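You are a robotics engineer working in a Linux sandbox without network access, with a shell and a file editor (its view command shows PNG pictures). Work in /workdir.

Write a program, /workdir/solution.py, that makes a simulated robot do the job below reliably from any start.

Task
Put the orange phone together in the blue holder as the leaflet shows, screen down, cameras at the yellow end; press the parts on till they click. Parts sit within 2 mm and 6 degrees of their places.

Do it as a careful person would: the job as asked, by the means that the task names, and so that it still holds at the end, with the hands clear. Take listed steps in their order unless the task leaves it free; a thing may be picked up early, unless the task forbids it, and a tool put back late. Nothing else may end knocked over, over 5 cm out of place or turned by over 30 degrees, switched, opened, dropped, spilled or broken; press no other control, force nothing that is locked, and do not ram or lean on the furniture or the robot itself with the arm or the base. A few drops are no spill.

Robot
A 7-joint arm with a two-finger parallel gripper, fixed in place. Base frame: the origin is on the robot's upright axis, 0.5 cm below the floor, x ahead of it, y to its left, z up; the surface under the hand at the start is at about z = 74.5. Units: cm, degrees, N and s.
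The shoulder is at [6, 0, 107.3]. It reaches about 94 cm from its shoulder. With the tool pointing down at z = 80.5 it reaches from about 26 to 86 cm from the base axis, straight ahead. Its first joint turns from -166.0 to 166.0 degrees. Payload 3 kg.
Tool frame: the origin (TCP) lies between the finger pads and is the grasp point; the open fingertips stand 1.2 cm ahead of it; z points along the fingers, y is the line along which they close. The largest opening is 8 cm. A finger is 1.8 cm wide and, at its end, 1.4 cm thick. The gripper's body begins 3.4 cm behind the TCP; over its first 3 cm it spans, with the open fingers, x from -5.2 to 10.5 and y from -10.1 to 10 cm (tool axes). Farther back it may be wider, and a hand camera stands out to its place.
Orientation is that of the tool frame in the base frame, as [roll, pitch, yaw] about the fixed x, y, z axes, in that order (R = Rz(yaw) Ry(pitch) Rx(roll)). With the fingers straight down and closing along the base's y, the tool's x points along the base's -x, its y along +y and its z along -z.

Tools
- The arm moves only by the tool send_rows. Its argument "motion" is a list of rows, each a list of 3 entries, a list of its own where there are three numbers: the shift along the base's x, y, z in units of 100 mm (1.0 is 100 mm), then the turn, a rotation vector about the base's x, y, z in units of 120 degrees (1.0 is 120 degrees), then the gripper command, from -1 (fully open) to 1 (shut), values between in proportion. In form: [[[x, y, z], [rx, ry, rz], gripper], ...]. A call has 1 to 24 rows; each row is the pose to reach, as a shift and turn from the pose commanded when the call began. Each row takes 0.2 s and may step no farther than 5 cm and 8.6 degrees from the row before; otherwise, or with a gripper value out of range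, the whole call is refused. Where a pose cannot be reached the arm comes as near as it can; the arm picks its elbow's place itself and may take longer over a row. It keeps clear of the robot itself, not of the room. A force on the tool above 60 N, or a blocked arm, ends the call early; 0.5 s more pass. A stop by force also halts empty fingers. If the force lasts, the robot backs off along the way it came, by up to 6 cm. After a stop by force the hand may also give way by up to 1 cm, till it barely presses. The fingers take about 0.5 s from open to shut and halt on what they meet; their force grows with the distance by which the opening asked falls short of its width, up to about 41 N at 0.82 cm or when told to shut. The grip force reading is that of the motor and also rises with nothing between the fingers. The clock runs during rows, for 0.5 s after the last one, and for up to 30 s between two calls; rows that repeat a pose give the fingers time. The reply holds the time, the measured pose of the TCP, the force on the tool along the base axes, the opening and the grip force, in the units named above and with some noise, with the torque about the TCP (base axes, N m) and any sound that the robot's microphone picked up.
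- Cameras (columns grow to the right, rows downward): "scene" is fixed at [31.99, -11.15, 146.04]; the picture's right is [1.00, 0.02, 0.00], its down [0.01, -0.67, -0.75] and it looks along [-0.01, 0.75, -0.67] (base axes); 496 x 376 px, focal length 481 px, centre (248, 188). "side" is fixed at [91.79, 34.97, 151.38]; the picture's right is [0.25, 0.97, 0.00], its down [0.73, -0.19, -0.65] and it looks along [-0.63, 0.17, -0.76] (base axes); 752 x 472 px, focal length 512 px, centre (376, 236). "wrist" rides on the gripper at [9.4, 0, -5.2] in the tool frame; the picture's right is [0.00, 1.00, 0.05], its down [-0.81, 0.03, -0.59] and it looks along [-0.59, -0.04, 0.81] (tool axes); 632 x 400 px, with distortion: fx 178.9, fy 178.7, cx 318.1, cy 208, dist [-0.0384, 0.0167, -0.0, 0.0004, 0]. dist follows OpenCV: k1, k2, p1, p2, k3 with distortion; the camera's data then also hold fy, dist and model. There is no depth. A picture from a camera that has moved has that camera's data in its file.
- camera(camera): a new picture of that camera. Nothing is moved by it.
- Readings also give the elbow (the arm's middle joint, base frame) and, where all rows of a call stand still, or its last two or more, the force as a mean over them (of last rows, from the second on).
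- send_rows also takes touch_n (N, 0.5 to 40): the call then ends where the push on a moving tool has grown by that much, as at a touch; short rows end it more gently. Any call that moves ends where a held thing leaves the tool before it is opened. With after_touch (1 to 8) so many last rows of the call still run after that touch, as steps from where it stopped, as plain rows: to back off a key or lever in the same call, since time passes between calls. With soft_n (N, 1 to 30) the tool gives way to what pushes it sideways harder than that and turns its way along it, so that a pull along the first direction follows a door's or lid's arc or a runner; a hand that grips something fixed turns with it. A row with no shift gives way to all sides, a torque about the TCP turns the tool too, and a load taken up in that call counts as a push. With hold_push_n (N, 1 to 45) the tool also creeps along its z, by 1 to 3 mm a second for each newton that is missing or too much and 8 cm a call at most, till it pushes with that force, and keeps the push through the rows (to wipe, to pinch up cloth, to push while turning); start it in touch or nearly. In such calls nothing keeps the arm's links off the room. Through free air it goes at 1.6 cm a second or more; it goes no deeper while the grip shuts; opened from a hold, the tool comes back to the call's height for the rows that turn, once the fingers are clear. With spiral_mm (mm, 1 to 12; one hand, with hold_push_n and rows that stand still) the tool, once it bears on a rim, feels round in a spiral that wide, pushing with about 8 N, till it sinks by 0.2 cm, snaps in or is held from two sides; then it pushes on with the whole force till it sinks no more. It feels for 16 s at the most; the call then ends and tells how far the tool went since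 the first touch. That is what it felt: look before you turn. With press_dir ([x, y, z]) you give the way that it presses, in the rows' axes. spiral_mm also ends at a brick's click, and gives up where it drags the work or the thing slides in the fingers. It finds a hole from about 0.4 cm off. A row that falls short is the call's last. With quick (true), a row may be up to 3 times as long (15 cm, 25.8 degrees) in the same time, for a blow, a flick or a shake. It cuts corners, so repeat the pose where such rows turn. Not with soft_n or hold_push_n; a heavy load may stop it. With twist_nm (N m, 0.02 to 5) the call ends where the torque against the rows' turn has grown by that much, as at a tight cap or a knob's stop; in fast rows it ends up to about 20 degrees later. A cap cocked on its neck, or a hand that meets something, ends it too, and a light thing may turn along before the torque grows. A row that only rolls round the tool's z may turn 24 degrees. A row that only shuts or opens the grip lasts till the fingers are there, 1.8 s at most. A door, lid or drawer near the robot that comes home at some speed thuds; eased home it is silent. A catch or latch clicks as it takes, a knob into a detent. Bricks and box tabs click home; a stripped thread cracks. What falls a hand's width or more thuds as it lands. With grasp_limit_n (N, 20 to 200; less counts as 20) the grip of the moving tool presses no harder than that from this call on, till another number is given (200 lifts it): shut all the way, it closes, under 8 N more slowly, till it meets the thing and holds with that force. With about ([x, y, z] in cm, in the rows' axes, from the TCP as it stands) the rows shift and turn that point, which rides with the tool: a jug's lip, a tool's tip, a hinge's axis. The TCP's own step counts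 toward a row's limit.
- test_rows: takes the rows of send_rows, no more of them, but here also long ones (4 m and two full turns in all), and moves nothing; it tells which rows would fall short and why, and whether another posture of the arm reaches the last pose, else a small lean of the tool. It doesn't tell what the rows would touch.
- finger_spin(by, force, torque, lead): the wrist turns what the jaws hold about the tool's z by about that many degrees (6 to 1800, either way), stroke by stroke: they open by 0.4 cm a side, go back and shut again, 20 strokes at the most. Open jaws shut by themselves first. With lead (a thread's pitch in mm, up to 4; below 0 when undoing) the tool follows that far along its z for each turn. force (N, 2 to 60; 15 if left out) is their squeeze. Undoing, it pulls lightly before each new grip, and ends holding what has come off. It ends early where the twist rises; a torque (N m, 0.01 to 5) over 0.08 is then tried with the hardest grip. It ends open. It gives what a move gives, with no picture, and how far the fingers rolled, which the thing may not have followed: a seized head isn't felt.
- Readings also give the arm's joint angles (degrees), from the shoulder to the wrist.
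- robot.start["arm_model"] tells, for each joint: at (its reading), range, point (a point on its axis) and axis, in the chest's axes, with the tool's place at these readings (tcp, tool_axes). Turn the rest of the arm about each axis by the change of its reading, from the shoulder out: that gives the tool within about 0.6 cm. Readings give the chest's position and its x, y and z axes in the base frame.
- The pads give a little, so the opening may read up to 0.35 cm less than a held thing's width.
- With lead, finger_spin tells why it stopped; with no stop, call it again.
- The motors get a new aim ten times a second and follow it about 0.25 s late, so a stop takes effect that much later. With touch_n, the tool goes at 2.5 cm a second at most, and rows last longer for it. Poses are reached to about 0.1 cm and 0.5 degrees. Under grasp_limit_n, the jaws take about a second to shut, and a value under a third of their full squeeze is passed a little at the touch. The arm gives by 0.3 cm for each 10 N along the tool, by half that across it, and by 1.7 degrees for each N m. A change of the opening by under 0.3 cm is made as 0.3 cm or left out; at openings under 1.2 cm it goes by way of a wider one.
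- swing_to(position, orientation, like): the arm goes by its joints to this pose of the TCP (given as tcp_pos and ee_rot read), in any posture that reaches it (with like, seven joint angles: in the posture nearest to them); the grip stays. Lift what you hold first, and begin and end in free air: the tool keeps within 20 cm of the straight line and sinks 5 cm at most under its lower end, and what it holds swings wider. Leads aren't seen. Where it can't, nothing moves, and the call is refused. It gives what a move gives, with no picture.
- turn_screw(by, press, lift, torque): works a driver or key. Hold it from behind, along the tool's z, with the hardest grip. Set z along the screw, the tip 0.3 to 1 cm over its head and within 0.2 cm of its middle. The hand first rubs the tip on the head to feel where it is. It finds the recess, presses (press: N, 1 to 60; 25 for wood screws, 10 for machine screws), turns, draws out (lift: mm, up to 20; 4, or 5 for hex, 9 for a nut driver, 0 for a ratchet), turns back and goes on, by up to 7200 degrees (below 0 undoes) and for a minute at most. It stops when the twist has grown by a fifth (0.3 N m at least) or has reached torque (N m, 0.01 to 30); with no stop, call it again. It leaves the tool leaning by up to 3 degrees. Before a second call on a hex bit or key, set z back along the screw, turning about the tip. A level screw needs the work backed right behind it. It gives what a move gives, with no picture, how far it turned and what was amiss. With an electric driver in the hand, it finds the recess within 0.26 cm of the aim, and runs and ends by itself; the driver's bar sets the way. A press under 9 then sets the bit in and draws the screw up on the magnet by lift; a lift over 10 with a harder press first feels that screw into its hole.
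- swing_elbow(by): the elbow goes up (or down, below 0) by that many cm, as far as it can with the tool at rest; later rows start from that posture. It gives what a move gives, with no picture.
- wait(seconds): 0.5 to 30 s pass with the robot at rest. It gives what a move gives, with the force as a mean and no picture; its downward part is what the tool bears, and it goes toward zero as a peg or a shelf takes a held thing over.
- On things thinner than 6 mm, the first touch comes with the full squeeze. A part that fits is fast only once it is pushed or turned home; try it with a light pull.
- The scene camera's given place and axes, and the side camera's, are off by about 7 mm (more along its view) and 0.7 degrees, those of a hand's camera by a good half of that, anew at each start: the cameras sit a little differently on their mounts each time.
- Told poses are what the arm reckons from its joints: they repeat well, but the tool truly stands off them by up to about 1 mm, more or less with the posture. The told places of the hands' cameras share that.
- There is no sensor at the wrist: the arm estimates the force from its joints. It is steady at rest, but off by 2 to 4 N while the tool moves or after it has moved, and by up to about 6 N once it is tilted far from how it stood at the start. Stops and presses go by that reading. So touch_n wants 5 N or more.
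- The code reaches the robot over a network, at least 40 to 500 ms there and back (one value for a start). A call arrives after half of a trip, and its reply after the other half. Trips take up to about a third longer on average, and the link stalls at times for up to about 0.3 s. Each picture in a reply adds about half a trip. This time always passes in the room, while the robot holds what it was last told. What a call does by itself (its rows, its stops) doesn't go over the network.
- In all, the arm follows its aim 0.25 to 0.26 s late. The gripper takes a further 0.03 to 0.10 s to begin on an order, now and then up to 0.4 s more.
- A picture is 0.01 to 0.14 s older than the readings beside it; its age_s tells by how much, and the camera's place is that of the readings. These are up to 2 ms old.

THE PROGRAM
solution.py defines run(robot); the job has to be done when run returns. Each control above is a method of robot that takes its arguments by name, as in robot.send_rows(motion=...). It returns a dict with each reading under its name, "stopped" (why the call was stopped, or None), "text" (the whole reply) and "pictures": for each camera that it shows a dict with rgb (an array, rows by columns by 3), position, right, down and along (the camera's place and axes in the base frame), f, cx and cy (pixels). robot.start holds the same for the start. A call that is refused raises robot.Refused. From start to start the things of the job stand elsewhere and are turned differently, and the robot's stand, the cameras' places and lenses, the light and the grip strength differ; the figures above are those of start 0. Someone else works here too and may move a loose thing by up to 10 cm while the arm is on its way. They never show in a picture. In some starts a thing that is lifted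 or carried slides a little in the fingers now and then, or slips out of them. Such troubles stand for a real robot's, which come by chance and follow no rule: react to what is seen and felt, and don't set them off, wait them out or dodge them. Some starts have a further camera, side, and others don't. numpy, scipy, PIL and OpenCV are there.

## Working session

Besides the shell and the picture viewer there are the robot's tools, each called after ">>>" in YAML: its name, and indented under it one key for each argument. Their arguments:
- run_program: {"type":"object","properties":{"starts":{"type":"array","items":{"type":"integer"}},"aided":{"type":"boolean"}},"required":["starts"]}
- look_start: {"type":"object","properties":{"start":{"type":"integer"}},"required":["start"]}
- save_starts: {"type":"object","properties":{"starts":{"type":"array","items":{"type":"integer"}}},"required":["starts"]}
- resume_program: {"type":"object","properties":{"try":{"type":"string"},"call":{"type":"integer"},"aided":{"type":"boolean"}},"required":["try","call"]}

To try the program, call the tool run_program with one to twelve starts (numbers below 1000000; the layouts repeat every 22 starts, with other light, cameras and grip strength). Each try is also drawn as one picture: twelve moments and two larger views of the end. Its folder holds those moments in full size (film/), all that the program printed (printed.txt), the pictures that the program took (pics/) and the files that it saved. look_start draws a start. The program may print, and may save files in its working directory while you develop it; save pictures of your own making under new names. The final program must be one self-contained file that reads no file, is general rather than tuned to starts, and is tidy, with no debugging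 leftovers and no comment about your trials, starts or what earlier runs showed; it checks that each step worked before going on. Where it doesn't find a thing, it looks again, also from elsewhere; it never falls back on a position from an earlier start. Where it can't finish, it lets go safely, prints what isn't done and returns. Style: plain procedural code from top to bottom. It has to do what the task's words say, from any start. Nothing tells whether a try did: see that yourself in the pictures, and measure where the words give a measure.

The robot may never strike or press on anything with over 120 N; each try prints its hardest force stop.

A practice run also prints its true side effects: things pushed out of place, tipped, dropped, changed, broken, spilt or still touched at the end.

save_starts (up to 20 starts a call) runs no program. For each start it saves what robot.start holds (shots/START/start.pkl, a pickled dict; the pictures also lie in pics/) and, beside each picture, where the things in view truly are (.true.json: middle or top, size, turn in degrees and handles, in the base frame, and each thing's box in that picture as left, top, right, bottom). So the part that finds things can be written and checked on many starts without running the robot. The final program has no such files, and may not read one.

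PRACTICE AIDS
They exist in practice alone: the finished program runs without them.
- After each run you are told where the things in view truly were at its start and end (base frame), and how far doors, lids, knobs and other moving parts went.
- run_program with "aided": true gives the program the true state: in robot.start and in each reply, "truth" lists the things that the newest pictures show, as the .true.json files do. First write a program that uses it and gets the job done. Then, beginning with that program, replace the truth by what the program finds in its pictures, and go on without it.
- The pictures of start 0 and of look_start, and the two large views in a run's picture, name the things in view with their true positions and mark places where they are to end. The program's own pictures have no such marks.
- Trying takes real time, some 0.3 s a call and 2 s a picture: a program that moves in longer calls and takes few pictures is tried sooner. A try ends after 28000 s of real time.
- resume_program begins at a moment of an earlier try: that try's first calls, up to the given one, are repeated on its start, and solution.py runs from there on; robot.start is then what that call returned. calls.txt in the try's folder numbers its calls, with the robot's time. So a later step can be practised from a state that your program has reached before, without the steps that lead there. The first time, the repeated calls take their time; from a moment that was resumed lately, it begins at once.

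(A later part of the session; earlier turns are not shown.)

```bash
cd /workdir && cat src/2_parts.py src/5_motion.py
```

```text
# ---------------------------------------------------------------------------
# How they go together
# ---------------------------------------------------------------------------
# The parts in the order of the leaflet, at nominal size.
#   seat     its place in the phone
#   period   the turn after which it is the same again
#   grip     y and z of the fingertips on it; they always close across the phone
#   lift     how far above the seat it is let go, where neighbours are under the fingers
#   presses  x, y and z of the spots at which it is pressed home, and the opening for that
#   catch    whether it clicks; the others just lie in their seats

Part = namedtuple("Part", "seat period grip lift presses catch", defaults=(True,))

PARTS = {
    "screen frame": Part((0, 0, 0), 360, (-0.6, 0), 0, [(0, -0.6, 0.4, 0)], False),
    "charge board": Part((0, -5.35, 0.4), 360, (0, 0), 0.14, [(0, 0, 0.34, 1.5)]),
    "main board": Part((0, 4.25, 0.4), 360, (-1.0, 0), 0, [(0, 0, 0.38, 0)]),
    "flex strip": Part((0, -1.125, 0.4), 180, (3.5, 0.42), 0,
                       [(0, 3.65, 0.73, 0), (0, -3.65, 0.73, 0)], False),
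    "earpiece": Part((1.68, 5.47, 0.64), 180, (0, 0.12), 0, [(0, 0, 0.46, 0)]),
    "memory module": Part((1.415, 3.75, 0.64), 180, (0.1, 0.1), 0, [(0, 0.1, 0.4, 0)]),
    "heat spreader": Part((-1.11, 3.75, 0.64), 180, (0.1, 0.03), 0.4, [(0, 0.1, 0.33, 0)]),
    "large camera": Part((-1.72, 5.47, 0.64), 90, (0.1, 0.13), 0, [(-0.1, 0, 0.6, 0)]),
    "small camera": Part((-0.15, 5.47, 0.64), 90, (0.1, 0.16), 0.47, [(0.4, 0, 0.6, 0)]),
    "loudspeaker": Part((1.56, -5.63, 0.64), 180, (-0.4, 0.2), 0.17, [(0.3, -0.15, 0.52, 0)]),
    "vibration motor": Part((-1.525, -5.62, 0.64), 1, (-0.4, 0.16), 0.21, [(-0.35, -0.2, 0.45, 0)]),
    "battery": Part((0, -1.1, 0.5), 360, (0, 0.08), 0, [(0, 0, 0.56, 0)]),
    "charging coil": Part((0, -1.1, 0.75), 180, (0, 0.04), 0, [(0, 0, 0.44, 0)]),
    "back shell": Part((0, 0, 0.3), 360, (-0.6, 0.2), 0, [(0, 0, 1.15, 0)]),
    "fingerprint reader": Part((0, 2.58, 1.33), 1, (0, 0.12), 0, [(0, 0, 0.42, 0)]),
    "lens cover": Part((-0.97, 5.52, 1.33), 180, (0, 0.12), 0, [(0, 0, 0.44, 0)]),
}

# The ways in which a part can lie, each as the turn that takes it there.
UPRIGHT, UPSIDE_DOWN = FLAT_WAYS = (0, 0, 0), (180, 0, 0)
WAYS_UP = (*FLAT_WAYS, (90, 0, 0), (0, 90, 0), (-90, 0, 0), (0, -90, 0))

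# ---------------------------------------------------------------------------
# The robot and the workplace
# ---------------------------------------------------------------------------

TIP = 1.2                   # the fingertips stand this far ahead of the tool's origin
FINGER_HALF_WIDTH = 0.9
FULL_OPENING = 8.0

HAND_CORNERS = np.array([(x, side * y, z) for side in (-1, 1) for x, y, z in (
    (0.9, 5.4, TIP), (-0.9, 5.4, TIP), (2.2, 10.1, -3.4), (-2.2, 10.1, -3.4),
    (-5.2, 3, -3.4), (11.5, 2.5, -3.4), (13.5, 2.5, -6))])
HAND_BODY = np.array([*product(range(-2, 3), range(-10, 11), [-3.2]),
                      *product((-5.4, -4.2, -3), range(-2, 3), [-4.1]),
                      *product(range(3, 13), range(-2, 3), [-4.9]),
                      *product([-6], range(-4, 5), range(-28, -11))])
HAND_LENGTH, WRIST_OFFSET = 21.0, 8.8
ARM_SPAN = (30, 71.0)       # from shoulder to wrist, short of fully bent and fully stretched
WRIST_RANGE = (-112, 202)
ROLLING_LEAN = 27           # as far as the hand can lean toward its camera over the table
LEAFLET_HALF_WIDTH = 27
SURE = 0.6                  # the confidence from which a close look counts as having found a part
PLAIN_DOUBT = 0.12          # taken off it for the plain faces, which other things resemble
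TRUE_ENOUGH, NEAR_ENOUGH_TO_NUDGE = (0.16, 3.5), (0.6, 15)      # shift and turn from the seat
FIRM_PUSH, LIGHT_PUSH = 48, 12
TABLE_HEIGHT = 74.3         # roughly; the true height is felt
PAD_ABOVE_TABLE = 2.24      # the holder's pad
POSTS_ABOVE_TABLE = 1.55    # the posts on which the parts are laid out

NOT_FOUND = "it was not found"


class Trouble(Exception):
    """A step did not work."""


# ---------------------------------------------------------------------------
# Moving the hand
# ---------------------------------------------------------------------------

def tool_pose(reading):
    pose = make_pose(reading["tcp_pos"])
    pose[:3, :3] = Rotation.from_euler("xyz", reading["ee_rot"], degrees=True).as_matrix()
    return pose


def hand_pose(position, heading, lean=(0, 0, 0)):
    """The fingers point down and the camera looks toward heading; then the hand leans."""
    return make_pose(position, lean) @ level_pose((0, 0, 0), heading) @ np.diag([-1, 1, -1, 1])


def heading_and_lean(pose):
    lean = unit(np.cross((0, 0, -1), pose[:3, 2])) * tilt_of(pose)
    return yaw_of(make_pose(turn=-lean) @ pose) + 180, lean


def bearing(job, position):
    offset = position - job.shoulder
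    return np.degrees(np.arctan2(offset[..., 1], offset[..., 0]))


def wrist_turn(job, pose):
    """The hand's heading, counted from the way that the arm points."""
    middle = np.mean(WRIST_RANGE)
    return wrap(heading_and_lean(pose)[0] - bearing(job, pose[:3, 3]) - middle) + middle


def outward_lean(job, position, angle):
    return direction(bearing(job, position) - 90) * angle


def leaflet_gap(job, pose):
    """How far the hand stays from the leaflet; for one pose or an array of them."""
    if job.leaflet is None:
        return np.inf
    local = relative(job.leaflet, pose)
    x, _, z = np.moveaxis(local[..., :3, :3] @ HAND_CORNERS.T + local[..., :3, 3:], -2, 0)
    return np.maximum(z, np.abs(x) - LEAFLET_HALF_WIDTH).min(-1)


def stretch(job, pose):
    """The distance from the shoulder to the wrist; for one pose or an array of them."""
    axis = pose[..., :3, 2]
    flange = pose[..., :3, 3] - HAND_LENGTH * axis - job.shoulder
    across = np.linalg.norm(np.cross(flange, axis), axis=-1)
    return np.hypot((flange * axis).sum(-1), across - WRIST_OFFSET)


def can_reach(job, pose):
    return (ARM_SPAN[0] < stretch(job, pose) < ARM_SPAN[1] and leaflet_gap(job, pose) > 1.0
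            and WRIST_RANGE[0] < wrist_turn(job, pose) < WRIST_RANGE[1])


def path(job, start, end, step):
    """Poses from start to end, a row apart; the wrist turns the way that it has room for."""
    (heading, lean), (last_heading, last_lean) = heading_and_lean(start), heading_and_lean(end)
    shift, tip = end[:3, 3] - start[:3, 3], last_lean - lean
    turn = (wrist_turn(job, end) - wrist_turn(job, start)
            + wrap(bearing(job, end[:3, 3]) - bearing(job, start[:3, 3])))
    count = int(max(np.linalg.norm(shift) / step, (abs(turn) + np.linalg.norm(tip)) / 7.5)) + 1
    return [hand_pose(start[:3, 3] + share * shift, heading + share * turn, lean + share * tip)
            for share in np.arange(1, count + 1) / count]


def listen(job, reply):
    """Count the catches that click shut, and those that pop open again."""
    clicks = reply["text"].count("snap") + reply["text"].count("click")
    job.clicks += clicks
    job.catches += clicks - reply["text"].count("pop")
    return reply


def send(job, steps, **options):
    """Run rows, each given as (shift, turn) from the present aim."""
    grip = 1 - 2 * min(job.opening / FULL_OPENING, 1)
    rows = [[list(np.divide(shift, 10)), list(np.divide(turn, 120)), grip] for shift, turn in steps]
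    job.reading = job.robot.send_rows(motion=rows, **options)
    job.pose = tool_pose(job.reading)
    listen(job, job.reading)
    held = job.holding
    if held and not held.least - 0.35 < job.reading["opening"] < held.width + 0.2:
        job.holding = None
        raise Trouble("it is not in the fingers")


def follow(job, poses, **options):
    """Go through these poses, a row for each. False if something stopped the hand."""
    for start in range(0, len(poses), 20):
        send(job, [(pose[:3, 3] - job.pose[:3, 3], turn_between(job.pose, pose))
                   for pose in path(job, job.pose, poses[start], 4) + poses[start + 1:start + 20]],
             **options)
        if job.reading["stopped"] or "out of reach" in job.reading["text"]:
            return False
    return True


def move(job, target, step=3.0, rest=0, **options):
    """Go straight to a pose. False if something stopped the hand."""
    return follow(job, path(job, job.pose, target, step) + [target] * rest, **options)


def settle(job, target, tolerance=(0.03, 0.03, 0.06)):
    """Take out the error that the friction in the joints leaves after a move."""
    for _ in range(4):
        if (np.all(np.abs(target[:3, 3] - job.pose[:3, 3]) < tolerance)
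                or not move(job, target, rest=1)):
            return


def shift(job, *shifts):
    """Shift the aim by each of these in turn, all counted from where it is now."""
    send(job, [(step, np.zeros(3)) for step in shifts])


def above_parts(job, pose):
    """The pose, raised if need be until the hand clears everything on the table."""
    return raised(pose, max(0, job.clear_height - apply(pose, HAND_CORNERS)[:, 2].min()))


def travel(job, target):
    """Go to above a pose at a height that clears the parts, and round the leaflet if need be."""
    start, end = above_parts(job, job.pose), above_parts(job, target)
    needed = min(leaflet_gap(job, start), leaflet_gap(job, end), 2.0) - 0.2
    stops = [start, end]
    for detour in (4, 8, 14, 20):
        if all(leaflet_gap(job, pose) > needed and stretch(job, pose) < ARM_SPAN[1] + 0.3
               for a, b in zip(stops, stops[1:]) for pose in path(job, a, b, 2.0)):
            break
        stops = [start, *(make_pose(-detour * direction(bearing(job, pose[:3, 3]))) @ pose
                          for pose in (start, end)), end]
    for stop in stops:
        if not np.allclose(stop[:3], job.pose[:3], rtol=0, atol=(0.02, 0.02, 0.02, 0.3)):
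            if not move(job, stop, step=1.0 if stop is start else 3.0, rest=1):
                raise Trouble("the hand was stopped on its way")


def set_opening(job, opening):
    job.opening = opening
    shift(job, np.zeros(3), np.zeros(3))


def feel_down(job, target):
    """Go down to a pose, or until the hand touches something. True at a touch."""
    return not move(job, target, step=0.15, touch_n=7)


def take_view(job):
    """A picture of the wrist camera, with the fingers marked as in the way."""
    reply = listen(job, job.robot.camera(camera="wrist"))
    view = make_view(reply["pictures"]["wrist"], job.correction)
    view.image *= job.white_balance
    half = job.reading["opening"] / 2
    for side in (-1, 1):
        hide_box(view, job.pose, (-1, side * (half - 0.1), -4), (1, side * (half + 1.5), TIP + 0.1))
    hide_box(view, job.pose, (-3, -12, -5), (3, 12, -1.8))
    return view


def viewpoint(job, point, heading, back, height, aside):
    """The hand pose that has the camera behind, above and beside a point; None if out of reach."""
    offset = aside * direction(heading + 90) - back * direction(heading) + (0, 0, height)
    for angle in range(0, 41, 4):
        lean = outward_lean(job, point, angle)
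        pose = hand_pose((0, 0, 0), heading, lean)
        pose[:3, 3] = apply(make_pose(point, lean / 2), offset) - pose[:3, :3] @ job.camera
        pose = above_parts(job, pose)
        if can_reach(job, pose):
            return pose
    return None


def look_at(job, point, heading, back, height, asides=(0,)):
    """Take views of a point, from as near to the wanted heading as the arm can."""
    job.opening = FULL_OPENING
    for further, turn in product((0, 4, 8), sorted(range(-165, 181, 15), key=abs)):
        poses = [viewpoint(job, point, heading + turn, back + further, height + further, aside)
                 for aside in asides]
        if all(pose is not None for pose in poses):
            views = []
            for pose in poses:
                travel(job, pose)
                views.append(take_view(job))
            return views
    return []


def look_closely(job, point, heading, radius):
    """Two views from the left and the right that show everything within radius of a point."""
    aside = 2.8 + 0.15 * radius
    return look_at(job, point, heading, 2.5 + 0.85 * radius, 8 + 0.5 * radius, (-aside, aside))
```

```bash
cd /workdir && cat src/7_work.py
```

```text
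# ---------------------------------------------------------------------------
# Looking for a part and for its seat
# ---------------------------------------------------------------------------

def seat_of(job, name):
    return job.phone @ make_pose(job.scale * np.array(PARTS[name].seat))


def miss_of(job, name, pose):
    """How far a part is from its seat: the shift in the phone's axes, and the turn."""
    miss = relative(seat_of(job, name), pose)
    return miss[:3, 3], wrap(yaw_of(miss), PARTS[name].period)


def phone_drawing(names):
    """The drawing of these parts put together."""
    return tuple(patch._replace(x=patch.x + x, y=patch.y + y, z=patch.z + z)
                 for name in names for x, y, z in [PARTS[name].seat] for patch in DRAWINGS[name])


def measure_phone(job, name):
    """Measure the phone anew around a part's seat, as it has play in the holder; give the views."""
    views = look_closely(job, seat_of(job, name)[:3, 3], yaw_of(job.phone) + 90,
                         max(radius_of(name), 2))
    share, pose = fit(views, phone_drawing(job.mounted), job.scale, job.phone,
                      (0.1, 0.1, 0.001, 0.001, 0.001, 0.3), (3, 2, 1.5))
    if share > 0.3:
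        job.phone = pose
    return views


def ground_under(job, name, pose):
    """The pose of the plane on which a part rests, whichever way up it lies."""
    return pose @ np.linalg.inv(lying(name, way_up(pose), job.scale)[0])


def explanations(job, views, name, ways, centre, tilted):
    """For each way up the best match (merit, confidence, pose) for a part near a point.

    An overturned part is less likely the wider it is, and has to stand out from what it lies on.
    """
    found = []
    for way in ways:
        merit, confidence, ground = locate(views, name, way, job.scale, centre, tilted)
        on_ground, size = lying(name, way, job.scale)
        if way != UPRIGHT:
            standing_out = clearance(job, name, ground[None, :3, 3]) + size[2]
            doubt = 0 if 0.15 < standing_out < size[2] + 2.5 else 0.3
            merit -= doubt + 0.02 * np.median(size)
            confidence -= doubt + PLAIN_DOUBT
        if tilt_of(ground) < 3:
            ground = level_pose(ground[:3, 3], yaw_of(ground))
        if ground[2, 3] < job.table + 0.27 * (not tilted):
            ground[2, 3] = job.table
        found.append((merit, confidence, ground @ on_ground))
    return found


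def inspect(job, name, guess):
    """Look closely for a part at a place. Gives the confidence that it is there, and its pose."""
    plan, centre = plan_to_seat(job, name, guess), ground_under(job, name, guess)[:3, 3]
    heading = heading_and_lean(plan.pick)[0] if plan else bearing(job, centre)
    views = look_closely(job, centre, heading, radius_of(name))
    if not views:
        return 0, guess
    for view in views:
        rule_out(view, known_tops(job, name))
    ways = ways_to_lie(name)
    merit, confidence, pose = max(explanations(job, views, name, ways, centre, False), key=first)
    if confidence < SURE + 0.15:
        ways = [way for way in ways if way in FLAT_WAYS]
        tilted = max(explanations(job, views, name, ways, centre, True), key=first)
        if tilted[0] > merit + (0.2 if confidence > SURE else 0):
            return tilted[1:]
    return confidence, pose


def confirm(job, name, guess):
    """The pose of a part if it is found near a guess, seen from right in front; else None."""
    for _ in range(2):
        confidence, pose = inspect(job, name, guess)
        if confidence > SURE and distance(pose, guess) < 1.2:
            return pose
        if confidence < SURE - 0.15:
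            break
        guess = pose
    return None


def find(job, name):
    """The pose of a part: where it was last, or else wherever it is found on the table."""
    last = job.places.get(name, job.holder)
    spots = table_spots(job, POSTS_ABOVE_TABLE / 2)
    near = np.append(last[:2, 3], spots[0, 2])
    guesses, tried = [(1, last)], []
    for spot in [near, *sorted(spots, key=lambda spot: np.linalg.norm(spot - near)), near]:
        if guesses:
            _, guess = max(guesses, key=lambda guess: guess[0] - 0.01 * distance(guess[1], last))
            pose = confirm(job, name, guess)
            if pose is not None:
                return pose
            tried.append(guess)
        seen = sightings(job, spot, [(name, way) for way in ways_to_lie(name)],
                         known_tops(job, name) + [pose[:3, 3] for pose in tried])
        guesses += [(confidence, pose) for confidence, _, pose in seen if confidence > 0.42]
        guesses = [guess for guess in guesses if all(distance(guess[1], t) > 1 for t in tried)]
    raise Trouble(NOT_FOUND)


# ---------------------------------------------------------------------------
# Planning how to take a part
# ---------------------------------------------------------------------------
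# pick and put are poses of the hand, held is the part's pose in the hand. It takes up a width
# between the fingers, or as little as least if it was gripped askew and turns as they close.

Plan = namedtuple("Plan", "pick put held width least")


def grip_pose(y, z, lean, roll=0):
    """The hand closing along x, with the fingertips about y and their lowest edge at z."""
    pose = hand_pose((0, 0, 0), 90, (lean, roll, 0))
    rise = FINGER_HALF_WIDTH * abs(np.sin(np.radians(lean)))
    pose[:3, 3] = (0, y + np.clip(lean / 30, -0.5, 0.5), z + rise) - TIP * pose[:3, 2]
    return pose


def fingertip_pose(job, point, yaw):
    """The hand with its fingertips on a point; if it has to lean, then with their lower edge."""
    for lean in (0, *range(4, 31, 2)):
        pose = hand_pose((0, 0, 0), yaw + 90, lean * direction(yaw))
        pose[:3, 3] = point - pose[:3, :3] @ (FINGER_HALF_WIDTH * (lean > 0), 0, TIP)
        if can_reach(job, raised(pose, -1)):
            return pose
    raise Trouble("the holder is out of reach")


def fixtures(job):
    """The holder with the phone in it, and the posts on their plates: a pose and a drawing for each."""
    posts = [(pose, [Patch(0, 0, 0.65 * edge.width, 0.75 * edge.length, 0, -0.2, GREY),
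                     Patch(0, 0, edge.width + 3, edge.length + 3, 0, -1.2, GREY)])
             for name, pose in job.posts.items() for edge in DRAWINGS[name][:1]]
    return [(job.holder, DRAWINGS["holder"] + HOLDER_STOPS),
            (job.phone, phone_drawing(job.mounted)), *posts]


def other_parts(job, name):
    """The loose parts but for this one: a pose and a drawing for each."""
    return [(pose, DRAWINGS[other]) for other, pose in job.places.items()
            if other not in (name, *job.mounted)]


def height_above(job, things, points, margin=0):
    """How high points are above these things, or else above the table."""
    heights = points[..., 2] - job.table
    for pose, patches in things:
        x, y, z = np.moveaxis(apply(np.linalg.inv(pose), points) / job.scale, -1, 0)
        for patch in patches:
            over = ((np.abs(x - patch.x) < patch.width / 2 + margin)
                    & (np.abs(y - patch.y) < patch.length / 2 + margin))
            heights = np.where(over, np.minimum(heights, job.scale * (z - patch.z)), heights)
    return heights


def clearance(job, name, points, margin=0):
    """How far a set of points stays above all that is known to be on the table, but one part."""
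    return height_above(job, fixtures(job) + other_parts(job, name), points, margin).min(-1)


def underside(pose, width):
    """Points under the hand and its fingertips, as they close on something this wide."""
    tips = [(x, side * (width / 2 + y), TIP) for side in (-1, 1)
            for x in (-0.85, -0.3, 0.3, 0.85) for y in (0.1, 0.7, 1.3, 1.9)]
    return apply(pose, np.concatenate([tips, HAND_BODY]))


def plan_to_seat(job, name, pose):
    """A grip that takes a part straight to its seat, as upright as can be; None if none does."""
    if way_up(pose) != UPRIGHT:
        return None
    part, seat = PARTS[name], seat_of(job, name)
    width = job.scale * DRAWINGS[name][0].width
    grips = [grip_pose(*job.scale * np.array(part.grip), lean) for lean in range(0, 31, 2)]
    for grip in [grip for grip in grips if can_reach(job, seat @ grip)][:3]:
        picks = [pose @ level_pose((0, 0, 0), turn) @ grip
                 for turn in range(0, 360, max(part.period, 15))]
        for pick in sorted(picks, key=lambda pick: abs(wrist_turn(job, pick))):
            if can_reach(job, pick) and clearance(job, name, underside(pick, width)) > -0.1:
                return Plan(pick, seat @ grip, np.linalg.inv(grip), width, width)
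    return None


def clutter(views, points):
    """How full of edges the views are at a grid of points."""
    tones = [shades(sample(view.image, project(view, points))) for view in views]
    return sum(np.linalg.norm(edge_field(image), axis=0).mean() for image in tones)


def free_spot(job, radius):
    """The emptiest place on the table in front of the holder."""
    middle = apply(job.holder, (0, -13 - radius, -job.scale * PAD_ABOVE_TABLE))
    views = look_at(job, middle, yaw_of(job.holder) + 90, 14, 26)
    shifts = [job.holder[:3, :3] @ (x, y, 0) for x, y in product(range(-9, 10, 3), (0, -3, -6))]
    area = middle + square_grid(radius + 2, 0.2)
    return middle + min(shifts, key=lambda by: clutter(views, area + by) + np.linalg.norm(by) / 1000)


def grip_places(job, name, way, hemmed_in):
    """Where the fingers can close on a part that lies this way up.

    Each is a turn, a distance from its middle, a height, and its width before and in the grip.
    """
    part, (_, size) = PARTS[name], lying(name, way, job.scale)
    y, z = job.scale * np.array(part.grip)
    if abs(y) > 2:
        return [(turn, along, z if way == UPRIGHT else 0.06, size[0], size[0])
                for turn in (0, 180) for along in (-y, y)]
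    circular, askew = period_of(name, way) == 1, hemmed_in and max(size) < 4
    places = []
    for turn in range(0, 360, 15 if circular or askew else 90):
        width, length = size[:2] if circular else np.abs([direction(turn), direction(turn + 90)]) @ size
        off_centre = 0.4 if askew else np.clip(length / 2 - 1.2, 0, 0.3 * length)
        if width < FULL_OPENING - 1:
            places += [(turn, along, min(z, 0.06), width, min(size[:2]) if askew else width)
                       for along in {-off_centre, 0, off_centre}]
    return places


def best_leaning(job, name, pose, spot, turn, along, low, width, least):
    """The plan for one place of the fingers in which the hand leans best, and how far it is off."""
    way, ground = way_up(pose), ground_under(job, name, pose)
    side, (_, size) = level_pose((0, 0, 0), turn), lying(name, way, job.scale)
    yaws = [bearing(job, spot) - turn] if way != UPRIGHT else [
        yaw_of(job.holder) + yaw for yaw in (0, 45, -45, 90, -90, 135, 180)]
    for cost, lean, roll in sorted(
            (abs(lean - ROLLING_LEAN * (way != UPRIGHT)) + abs(roll) * (1 + width), lean, roll)
            for lean in range(-33, 34, 3) for roll in range(-21, 22, 3)):
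        slope = width / 2 * abs(np.sin(np.radians(roll)))
        height = min(low + slope, max(low, size[2] / 4) - slope)
        pick = ground @ side @ grip_pose(along, height, lean, roll)
        for yaw in yaws if can_reach(job, pick) else []:
            place, settled = level_pose(spot, yaw), side @ grip_pose(along, height, lean)
            put = place @ settled
            if can_reach(job, put) and (way != UPRIGHT or plan_to_seat(job, name, place)):
                put = raised(put, max(0, -clearance(job, name, underside(put, width))))
                return Plan(pick, put, relative(ground @ settled, pose), width, least), cost
    return None, np.inf


def plan_to_table(job, name, pose):
    """A grip that brings a part to a free spot, to be taken anew or to be rolled over there.

    If the fingers have met something beside it, they now go where the pictures show room.
    """
    blocked, place = job.blocked, pose[:3, 3]
    views = look_closely(job, place, bearing(job, place), radius_of(name)) if blocked else []
    spot, plans = free_spot(job, job.scale * radius_of(name)), []
    for turn, along, *rest in grip_places(job, name, way_up(pose), blocked):
        plan, cost = best_leaning(job, name, pose, spot, turn, along, *rest)
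        if plan:
            cost += 6 * abs(np.sign(along) + (way_up(pose) != UPRIGHT)) + 10 * (plan.width - plan.least)
            cost += 300 * max(0, -0.1 - clearance(job, name, underside(plan.pick, plan.width)))
            cost += 100 * sum(abs(pick[:3, 1] @ plan.pick[:3, 1]) > 0.95
                              and distance(pick, plan.pick) < 1.2 for pick in blocked)
            for side in (-1, 1):
                tip = square_grid(1, 0.1) + (0, side * (plan.width / 2 + 1.3), TIP)
                cost += 500 * clutter(views, apply(plan.pick, tip))
            plans.append((cost, plan))
    if not plans:
        raise Trouble("it is out of reach")
    return min(plans, key=first)[1]


def footprint(job, name):
    """Points all over the underside and the top of the box round a part."""
    x, y, z = job.scale * size_of(name)
    return np.array(list(product(*(np.linspace(-a / 2, a / 2, int(3 * a) + 2) for a in (x, y)), (0, z))))


def swung_to(job, pose, points):
    """The hand's poses over these points, if it goes there without turning its wrist."""
    turns = bearing(job, points) - bearing(job, pose[:3, 3])
    poses = np.tile(pose, (len(points), 1, 1))
    poses[:, :3, :3] = Rotation.from_euler("z", turns[:, None], True).as_matrix() @ pose[:3, :3]
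    poses[:, :2, 3] = points[:, :2]
    return poses


def summed_risk(risk, start):
    """For each cell of a map the least risk that adds up on a way there from the start cell."""
    total = np.full(risk.shape, np.inf)
    total.flat[start] = 0
    cross = cv2.getStructuringElement(cv2.MORPH_CROSS, (3, 3))
    for _ in range(2 * len(risk)):
        total = np.minimum.reduce([total, cv2.erode(total, cross) + risk,
                                   cv2.erode(total, None) + 1.41 * risk])
    return total


def way_back(total, cell):
    """The cells that lead from one cell to the start of a map of summed risk."""
    neighbours = np.add.outer(len(total) * np.arange(-1, 2), np.arange(-1, 2)).ravel()
    cells = [cell]
    while total.flat[cells[-1]] > 0:
        cells.append(min((cells[-1] + neighbours) % total.size, key=total.item))
    return cells


def safest_route(job, name, plan):
    """Hand poses that carry a part low, and round the other things rather than over them.

    The hand goes out to a free spot, turns there, and goes on to where it puts the part.
    """
    cell, held = 0.5, apply(plan.held, footprint(job, name))
    grid = square_grid(35, cell) + (*(plan.pick + plan.put)[:2, 3] / 2, job.table + 0.55)
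    danger = (2.5 / radius_of(name) * (height_above(job, fixtures(job), grid, 0.7) < 0)
              + 8 * (height_above(job, other_parts(job, name), grid, 0.7) < 0))
    danger += cv2.GaussianBlur(danger, (0, 0), 2)
    points, risks = grid.reshape(-1, 3), []
    for pose in [plan.pick] + path(job, plan.pick, plan.put, np.inf):
        shadow = np.zeros((61, 61), np.uint8)
        columns, rows, _ = 30 + np.int32(np.round(pose[:3, :3] @ held.T / cell))
        shadow[rows, columns] = 1
        poses = swung_to(job, pose, points)
        barred = (np.maximum(1.5 - leaflet_gap(job, poses), 0)
                  + np.abs(stretch(job, poses) - np.clip(stretch(job, poses), *ARM_SPAN)))
        risks.append(1 + cv2.dilate(danger, shadow) + 300 * barred.reshape(danger.shape))
    ends = plan.pick, plan.put
    totals = [summed_risk(risk, np.linalg.norm(points - end[:3, 3], axis=1).argmin())
              for risk, end in zip((risks[0], risks[-1]), ends)]
    turning_spot = (sum(totals) + sum(risks)).argmin()
    out, back = ([end, *swung_to(job, end, points[way_back(total, turning_spot)[::3][::-1]])]
                 for total, end in zip(totals, ends))
    poses = out + path(job, out[-1], back[-1], 3) + back[-2::-1]
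    levels = []
    for pose in poses:
        lowest = np.concatenate([underside(pose, plan.width), apply(pose, held)])
        levels.append(pose[2, 3] + max(0.8 - clearance(job, name, lowest, 0.7),
                                       job.table + 2.9 - lowest[:, 2].min()))
    levels = ndimage.grey_dilation(levels, structure=(-6, -4, -2, 0, 0, 0, 0, 0, -2, -4, -6))
    return [raised(pose, level - pose[2, 3]) for pose, level in zip(poses, levels)]


# ---------------------------------------------------------------------------
# Handling a part
# ---------------------------------------------------------------------------

def take(job, plan):
    """Grip a part. Gives the plan, corrected by where the fingers have really got it."""
    job.opening = plan.width + 1.0
    travel(job, plan.pick)
    move(job, raised(plan.pick, 1.0), step=0.5, touch_n=10)
    for gap in (1.0, 0.35):
        job.opening, short = plan.width + gap, 0
        if feel_down(job, plan.pick) and feel_down(job, plan.pick):
            short = max(job.pose[2, 3] - plan.pick[2, 3], 0)
            shift(job, (0, 0, 0.15), (0, 0, 0.3))
        if short < 0.2:
            break
        move(job, raised(plan.pick, short + 0.8))
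    else:
        job.blocked.append(plan.pick)
        raise Trouble("the fingers met something beside it")
    settle(job, raised(plan.pick, short), (0.1, 0.1, 0.04))
    job.holding, job.blocked = plan, []
    set_opening(job, max(plan.least - 1.2, 0))
    error = make_pose(relative(plan.pick, job.pose)[:3, 3] * (1, 0, 1))
    return plan._replace(put=plan.put @ error, held=relative(error, plan.held))


def wiggle(job, radius):
    """Bear down lightly and circle, so that what is under the fingers finds its way in."""
    down = np.array([0, 0, -0.25])
    shift(job, *(down + radius * direction(angle) for angle in range(0, 541, 30)), down, down / 2)


def put_in(job, name, plan):
    """Lower a part into its seat, as far as the fingers can go."""
    lift = job.scale * PARTS[name].lift
    move(job, raised(plan.put, 0.7), step=1.0, rest=1)
    settle(job, raised(plan.put, 0.7), (0.03, 0.03, 0.1))
    if not feel_down(job, raised(plan.put, lift or 0.27)):
        settle(job, raised(plan.put, lift or 0.27))
        if not lift:
            feel_down(job, raised(plan.put, -0.2))
    for radius in (0.15, 0.25, 0.4):
        if job.pose[2, 3] > plan.put[2, 3] + max(lift + 0.15, 0.22) and not job.clicks:
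            wiggle(job, radius)


def put_down(job, plan):
    """Lower a part onto the table."""
    move(job, raised(plan.put, 1.0), step=0.5, touch_n=10)
    feel_down(job, raised(plan.put, -0.6))


def roll_over(job, name, plan):
    """Lay the hand back so that the part in it turns by a quarter or more, and lower it."""
    heading, _ = heading_and_lean(plan.put)
    corners = apply(plan.held, footprint(job, name))
    upside_down = way_up(plan.put @ plan.held) == UPSIDE_DOWN
    poses = []
    for angle in range(4, 113 if upside_down else 83, 6):
        pose = make_pose(turn=angle * direction(heading + 90)) @ plan.put
        pose[:3, 3] = plan.put[:3, 3]
        hand, part = (clearance(job, name, points, 0.7)
                      for points in (underside(pose, plan.width), apply(pose, corners)))
        if angle < 90 or part < hand + 1:
            poses.append(raised(pose, -min(hand, part)))
    follow(job, [raised(pose, 2) for pose in poses])
    feel_down(job, poses[-1])


def let_go(job):
    """Open the fingers bit by bit until they pinch nothing, and draw the hand up."""
    job.holding = None
    for _ in range(3):
        set_opening(job, 1.15 * job.reading["opening"] + 0.38)
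        if job.reading["grasp_force"] < 6:
            break
    if tilt_of(job.pose) > 45:
        job.opening = FULL_OPENING
        move(job, job.pose @ make_pose((1, 0, -7)), step=0.7)
    move(job, above_parts(job, raised(job.pose, 1)), step=0.7)


def carry(job, name, pose):
    """Bring a part to its seat (True), or else to a place from where it can go there (False)."""
    direct = None if job.blocked else plan_to_seat(job, name, pose)
    plan = direct or plan_to_table(job, name, pose)
    job.clicks = 0
    try:
        plan = take(job, plan)
        route = safest_route(job, name, plan)
        if not follow(job, path(job, job.pose, route[0], 0.7) + route + route[-1:]):
            raise Trouble("the hand was stopped on its way")
        if direct:
            put_in(job, name, plan)
        elif way_up(pose) != UPRIGHT and plan.put[2, 0] < -0.33:
            roll_over(job, name, plan)
        else:
            put_down(job, plan)
    except Trouble:
        if job.holding:
            feel_down(job, raised(job.pose, -10))
        raise
    finally:
        pose = job.pose @ plan.held
        job.places[name] = raised(pose, -max(0, clearance(job, name, pose[None, :3, 3]) - 0.2))
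        let_go(job)
    return direct is not None


def touch(job, place, press):
    """Set the fingertips on a part that lies at a place. Gives how much higher than that it is."""
    *spot, opening = job.scale * np.array(press)
    pose = fingertip_pose(job, apply(place, spot), yaw_of(job.phone))
    job.opening = opening
    travel(job, pose)
    move(job, raised(pose, 0.8), step=0.5, touch_n=10)
    for _ in range(2):
        if job.pose[2, 3] > pose[2, 3] + 0.15:
            feel_down(job, raised(pose, -0.5))
    return job.pose[2, 3] - pose[2, 3]


def push(job, force):
    """Press straight down, harder and harder up to a click or this force, and ease off."""
    clicks, total = job.clicks, np.zeros(3)
    down = -0.3 * direction(bearing(job, job.pose[:3, 3])) - (0, 0, 1)
    for _ in range(14):
        felt = np.array(job.reading["contact_force"])
        step = np.clip((force - felt[2]) / 30, 0.2, 0.5) * down + 0.008 * felt * (1, 1, 0)
        shift(job, step / 2, step)
        total += step
        if job.clicks > clicks or job.reading["contact_force"][2] > force or job.reading["stopped"]:
            break
    job.lowest = job.pose
    if not job.reading["stopped"]:
        shift(job, *np.outer((-0.3, -0.6, -1, -1), total))


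def nudge(job, name, pose):
    """Slide and turn a part that lies just off its seat into it, lightly under the fingertips."""
    seat, ((x, y, z), turn) = seat_of(job, name), miss_of(job, name, pose)
    *spot, job.opening = job.scale * np.array(PARTS[name].presses[0])
    end = fingertip_pose(job, apply(seat, spot), yaw_of(job.phone))
    turn -= np.clip(turn, -1.2 / radius_of(name), 1.2 / radius_of(name))
    start = seat @ level_pose((x, y, max(z - 0.2, 0)), turn) @ relative(seat, end)
    travel(job, start)
    move(job, raised(start, 0.5), step=0.5, touch_n=10)
    settle(job, raised(start, 0.5))
    follow(job, [raised(pose, -0.05) for pose in [start] * 2 + path(job, start, end, 0.05) + [end]])
    if job.pose[2, 3] > end[2, 3] + 0.18 and not job.clicks:
        wiggle(job, 0.2)
    move(job, above_parts(job, job.pose), step=0.7)


def lies_within(job, name, pose, shift_limit, turn_limit):
    miss, turn = miss_of(job, name, pose)
    return way_up(pose) == UPRIGHT and np.hypot(*miss[:2]) < shift_limit and abs(turn) < turn_limit


def straighten(job, name):
    """See that a part lies true before it is pressed: its catch would also hold it askew."""
    for _ in range(2):
        views = [] if job.clicks or not PARTS[name].catch else measure_phone(job, name)
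        if not views:
            return
        _, confidence, pose = locate(views, name, UPRIGHT, job.scale, seat_of(job, name)[:3, 3], False)
        if confidence < SURE or lies_within(job, name, pose, *TRUE_ENOUGH):
            return
        if not lies_within(job, name, pose, *NEAR_ENOUGH_TO_NUDGE):
            raise Trouble("it lies beside its seat")
        nudge(job, name, pose)


def press_home(job, name):
    """Press a part that lies in its seat, and make sure that it is home."""
    part = PARTS[name]
    for press in part.presses:
        height = touch(job, seat_of(job, name), press)
        seated = -0.25 < height < (0.3 if part.catch else 0.15)
        if seated:
            push(job, FIRM_PUSH if part.catch else LIGHT_PUSH)
        move(job, above_parts(job, job.pose), step=0.7)
        if not seated:
            raise Trouble("it does not lie in its seat")
    if part.catch and not job.clicks:
        raise Trouble("it did not click")
    if not part.catch and not lies_within(job, name, find(job, name), 0.25, 3):
        raise Trouble("it lies beside its seat")


def close_catches(job):
    """Where a catch has popped open, press the parts again, the latest first, until all hold."""
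    caught = [name for name in job.mounted if PARTS[name].catch]
    for name in caught[-1:] * 3 + caught[::-1]:
        if job.catches >= len(caught):
            return
        touch(job, seat_of(job, name), PARTS[name].presses[0])
        push(job, FIRM_PUSH)
        move(job, above_parts(job, job.pose), step=0.7)


def mount(job, name):
    """Get a part into its seat and press it home."""
    nudged, troubles = False, []
    for _ in range(14):
        try:
            if job.mounted:
                measure_phone(job, name)
            job.places[name] = pose = find(job, name)
            nudged = (lies_within(job, name, pose, *NEAR_ENOUGH_TO_NUDGE)
                      and (job.clicks or not nudged))
            if nudged:
                nudge(job, name, pose)
            elif not carry(job, name, pose):
                continue
            straighten(job, name)
            press_home(job, name)
            job.mounted.append(name)
            job.clicks = 0
            return
        except Trouble as trouble:
            print(f"{name}: {trouble}")
            troubles.append(str(trouble))
            if troubles.count(NOT_FOUND) == 2:
                break
    raise Trouble(f"the {name} could not be put in")


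def run(robot):
    job = begin(robot)
    try:
        find_holder(job)
        find_leaflet(job)
        feel_holder(job)
        job.phone = job.holder = calibrate(job, "holder", job.holder)
        survey(job)
        for name in PARTS:
            mount(job, name)
            if name == "screen frame":
                job.phone = calibrate(job, name, job.phone)
            close_catches(job)
        if job.catches < sum(part.catch for part in PARTS.values()):
            print("Not done: a catch has popped open and did not take again.")
    except (Trouble, robot.Refused) as trouble:
        print(f"Not done: {trouble}. Missing:", ", ".join(list(PARTS)[len(job.mounted):]))
    move(job, raised(job.pose, 10))
```

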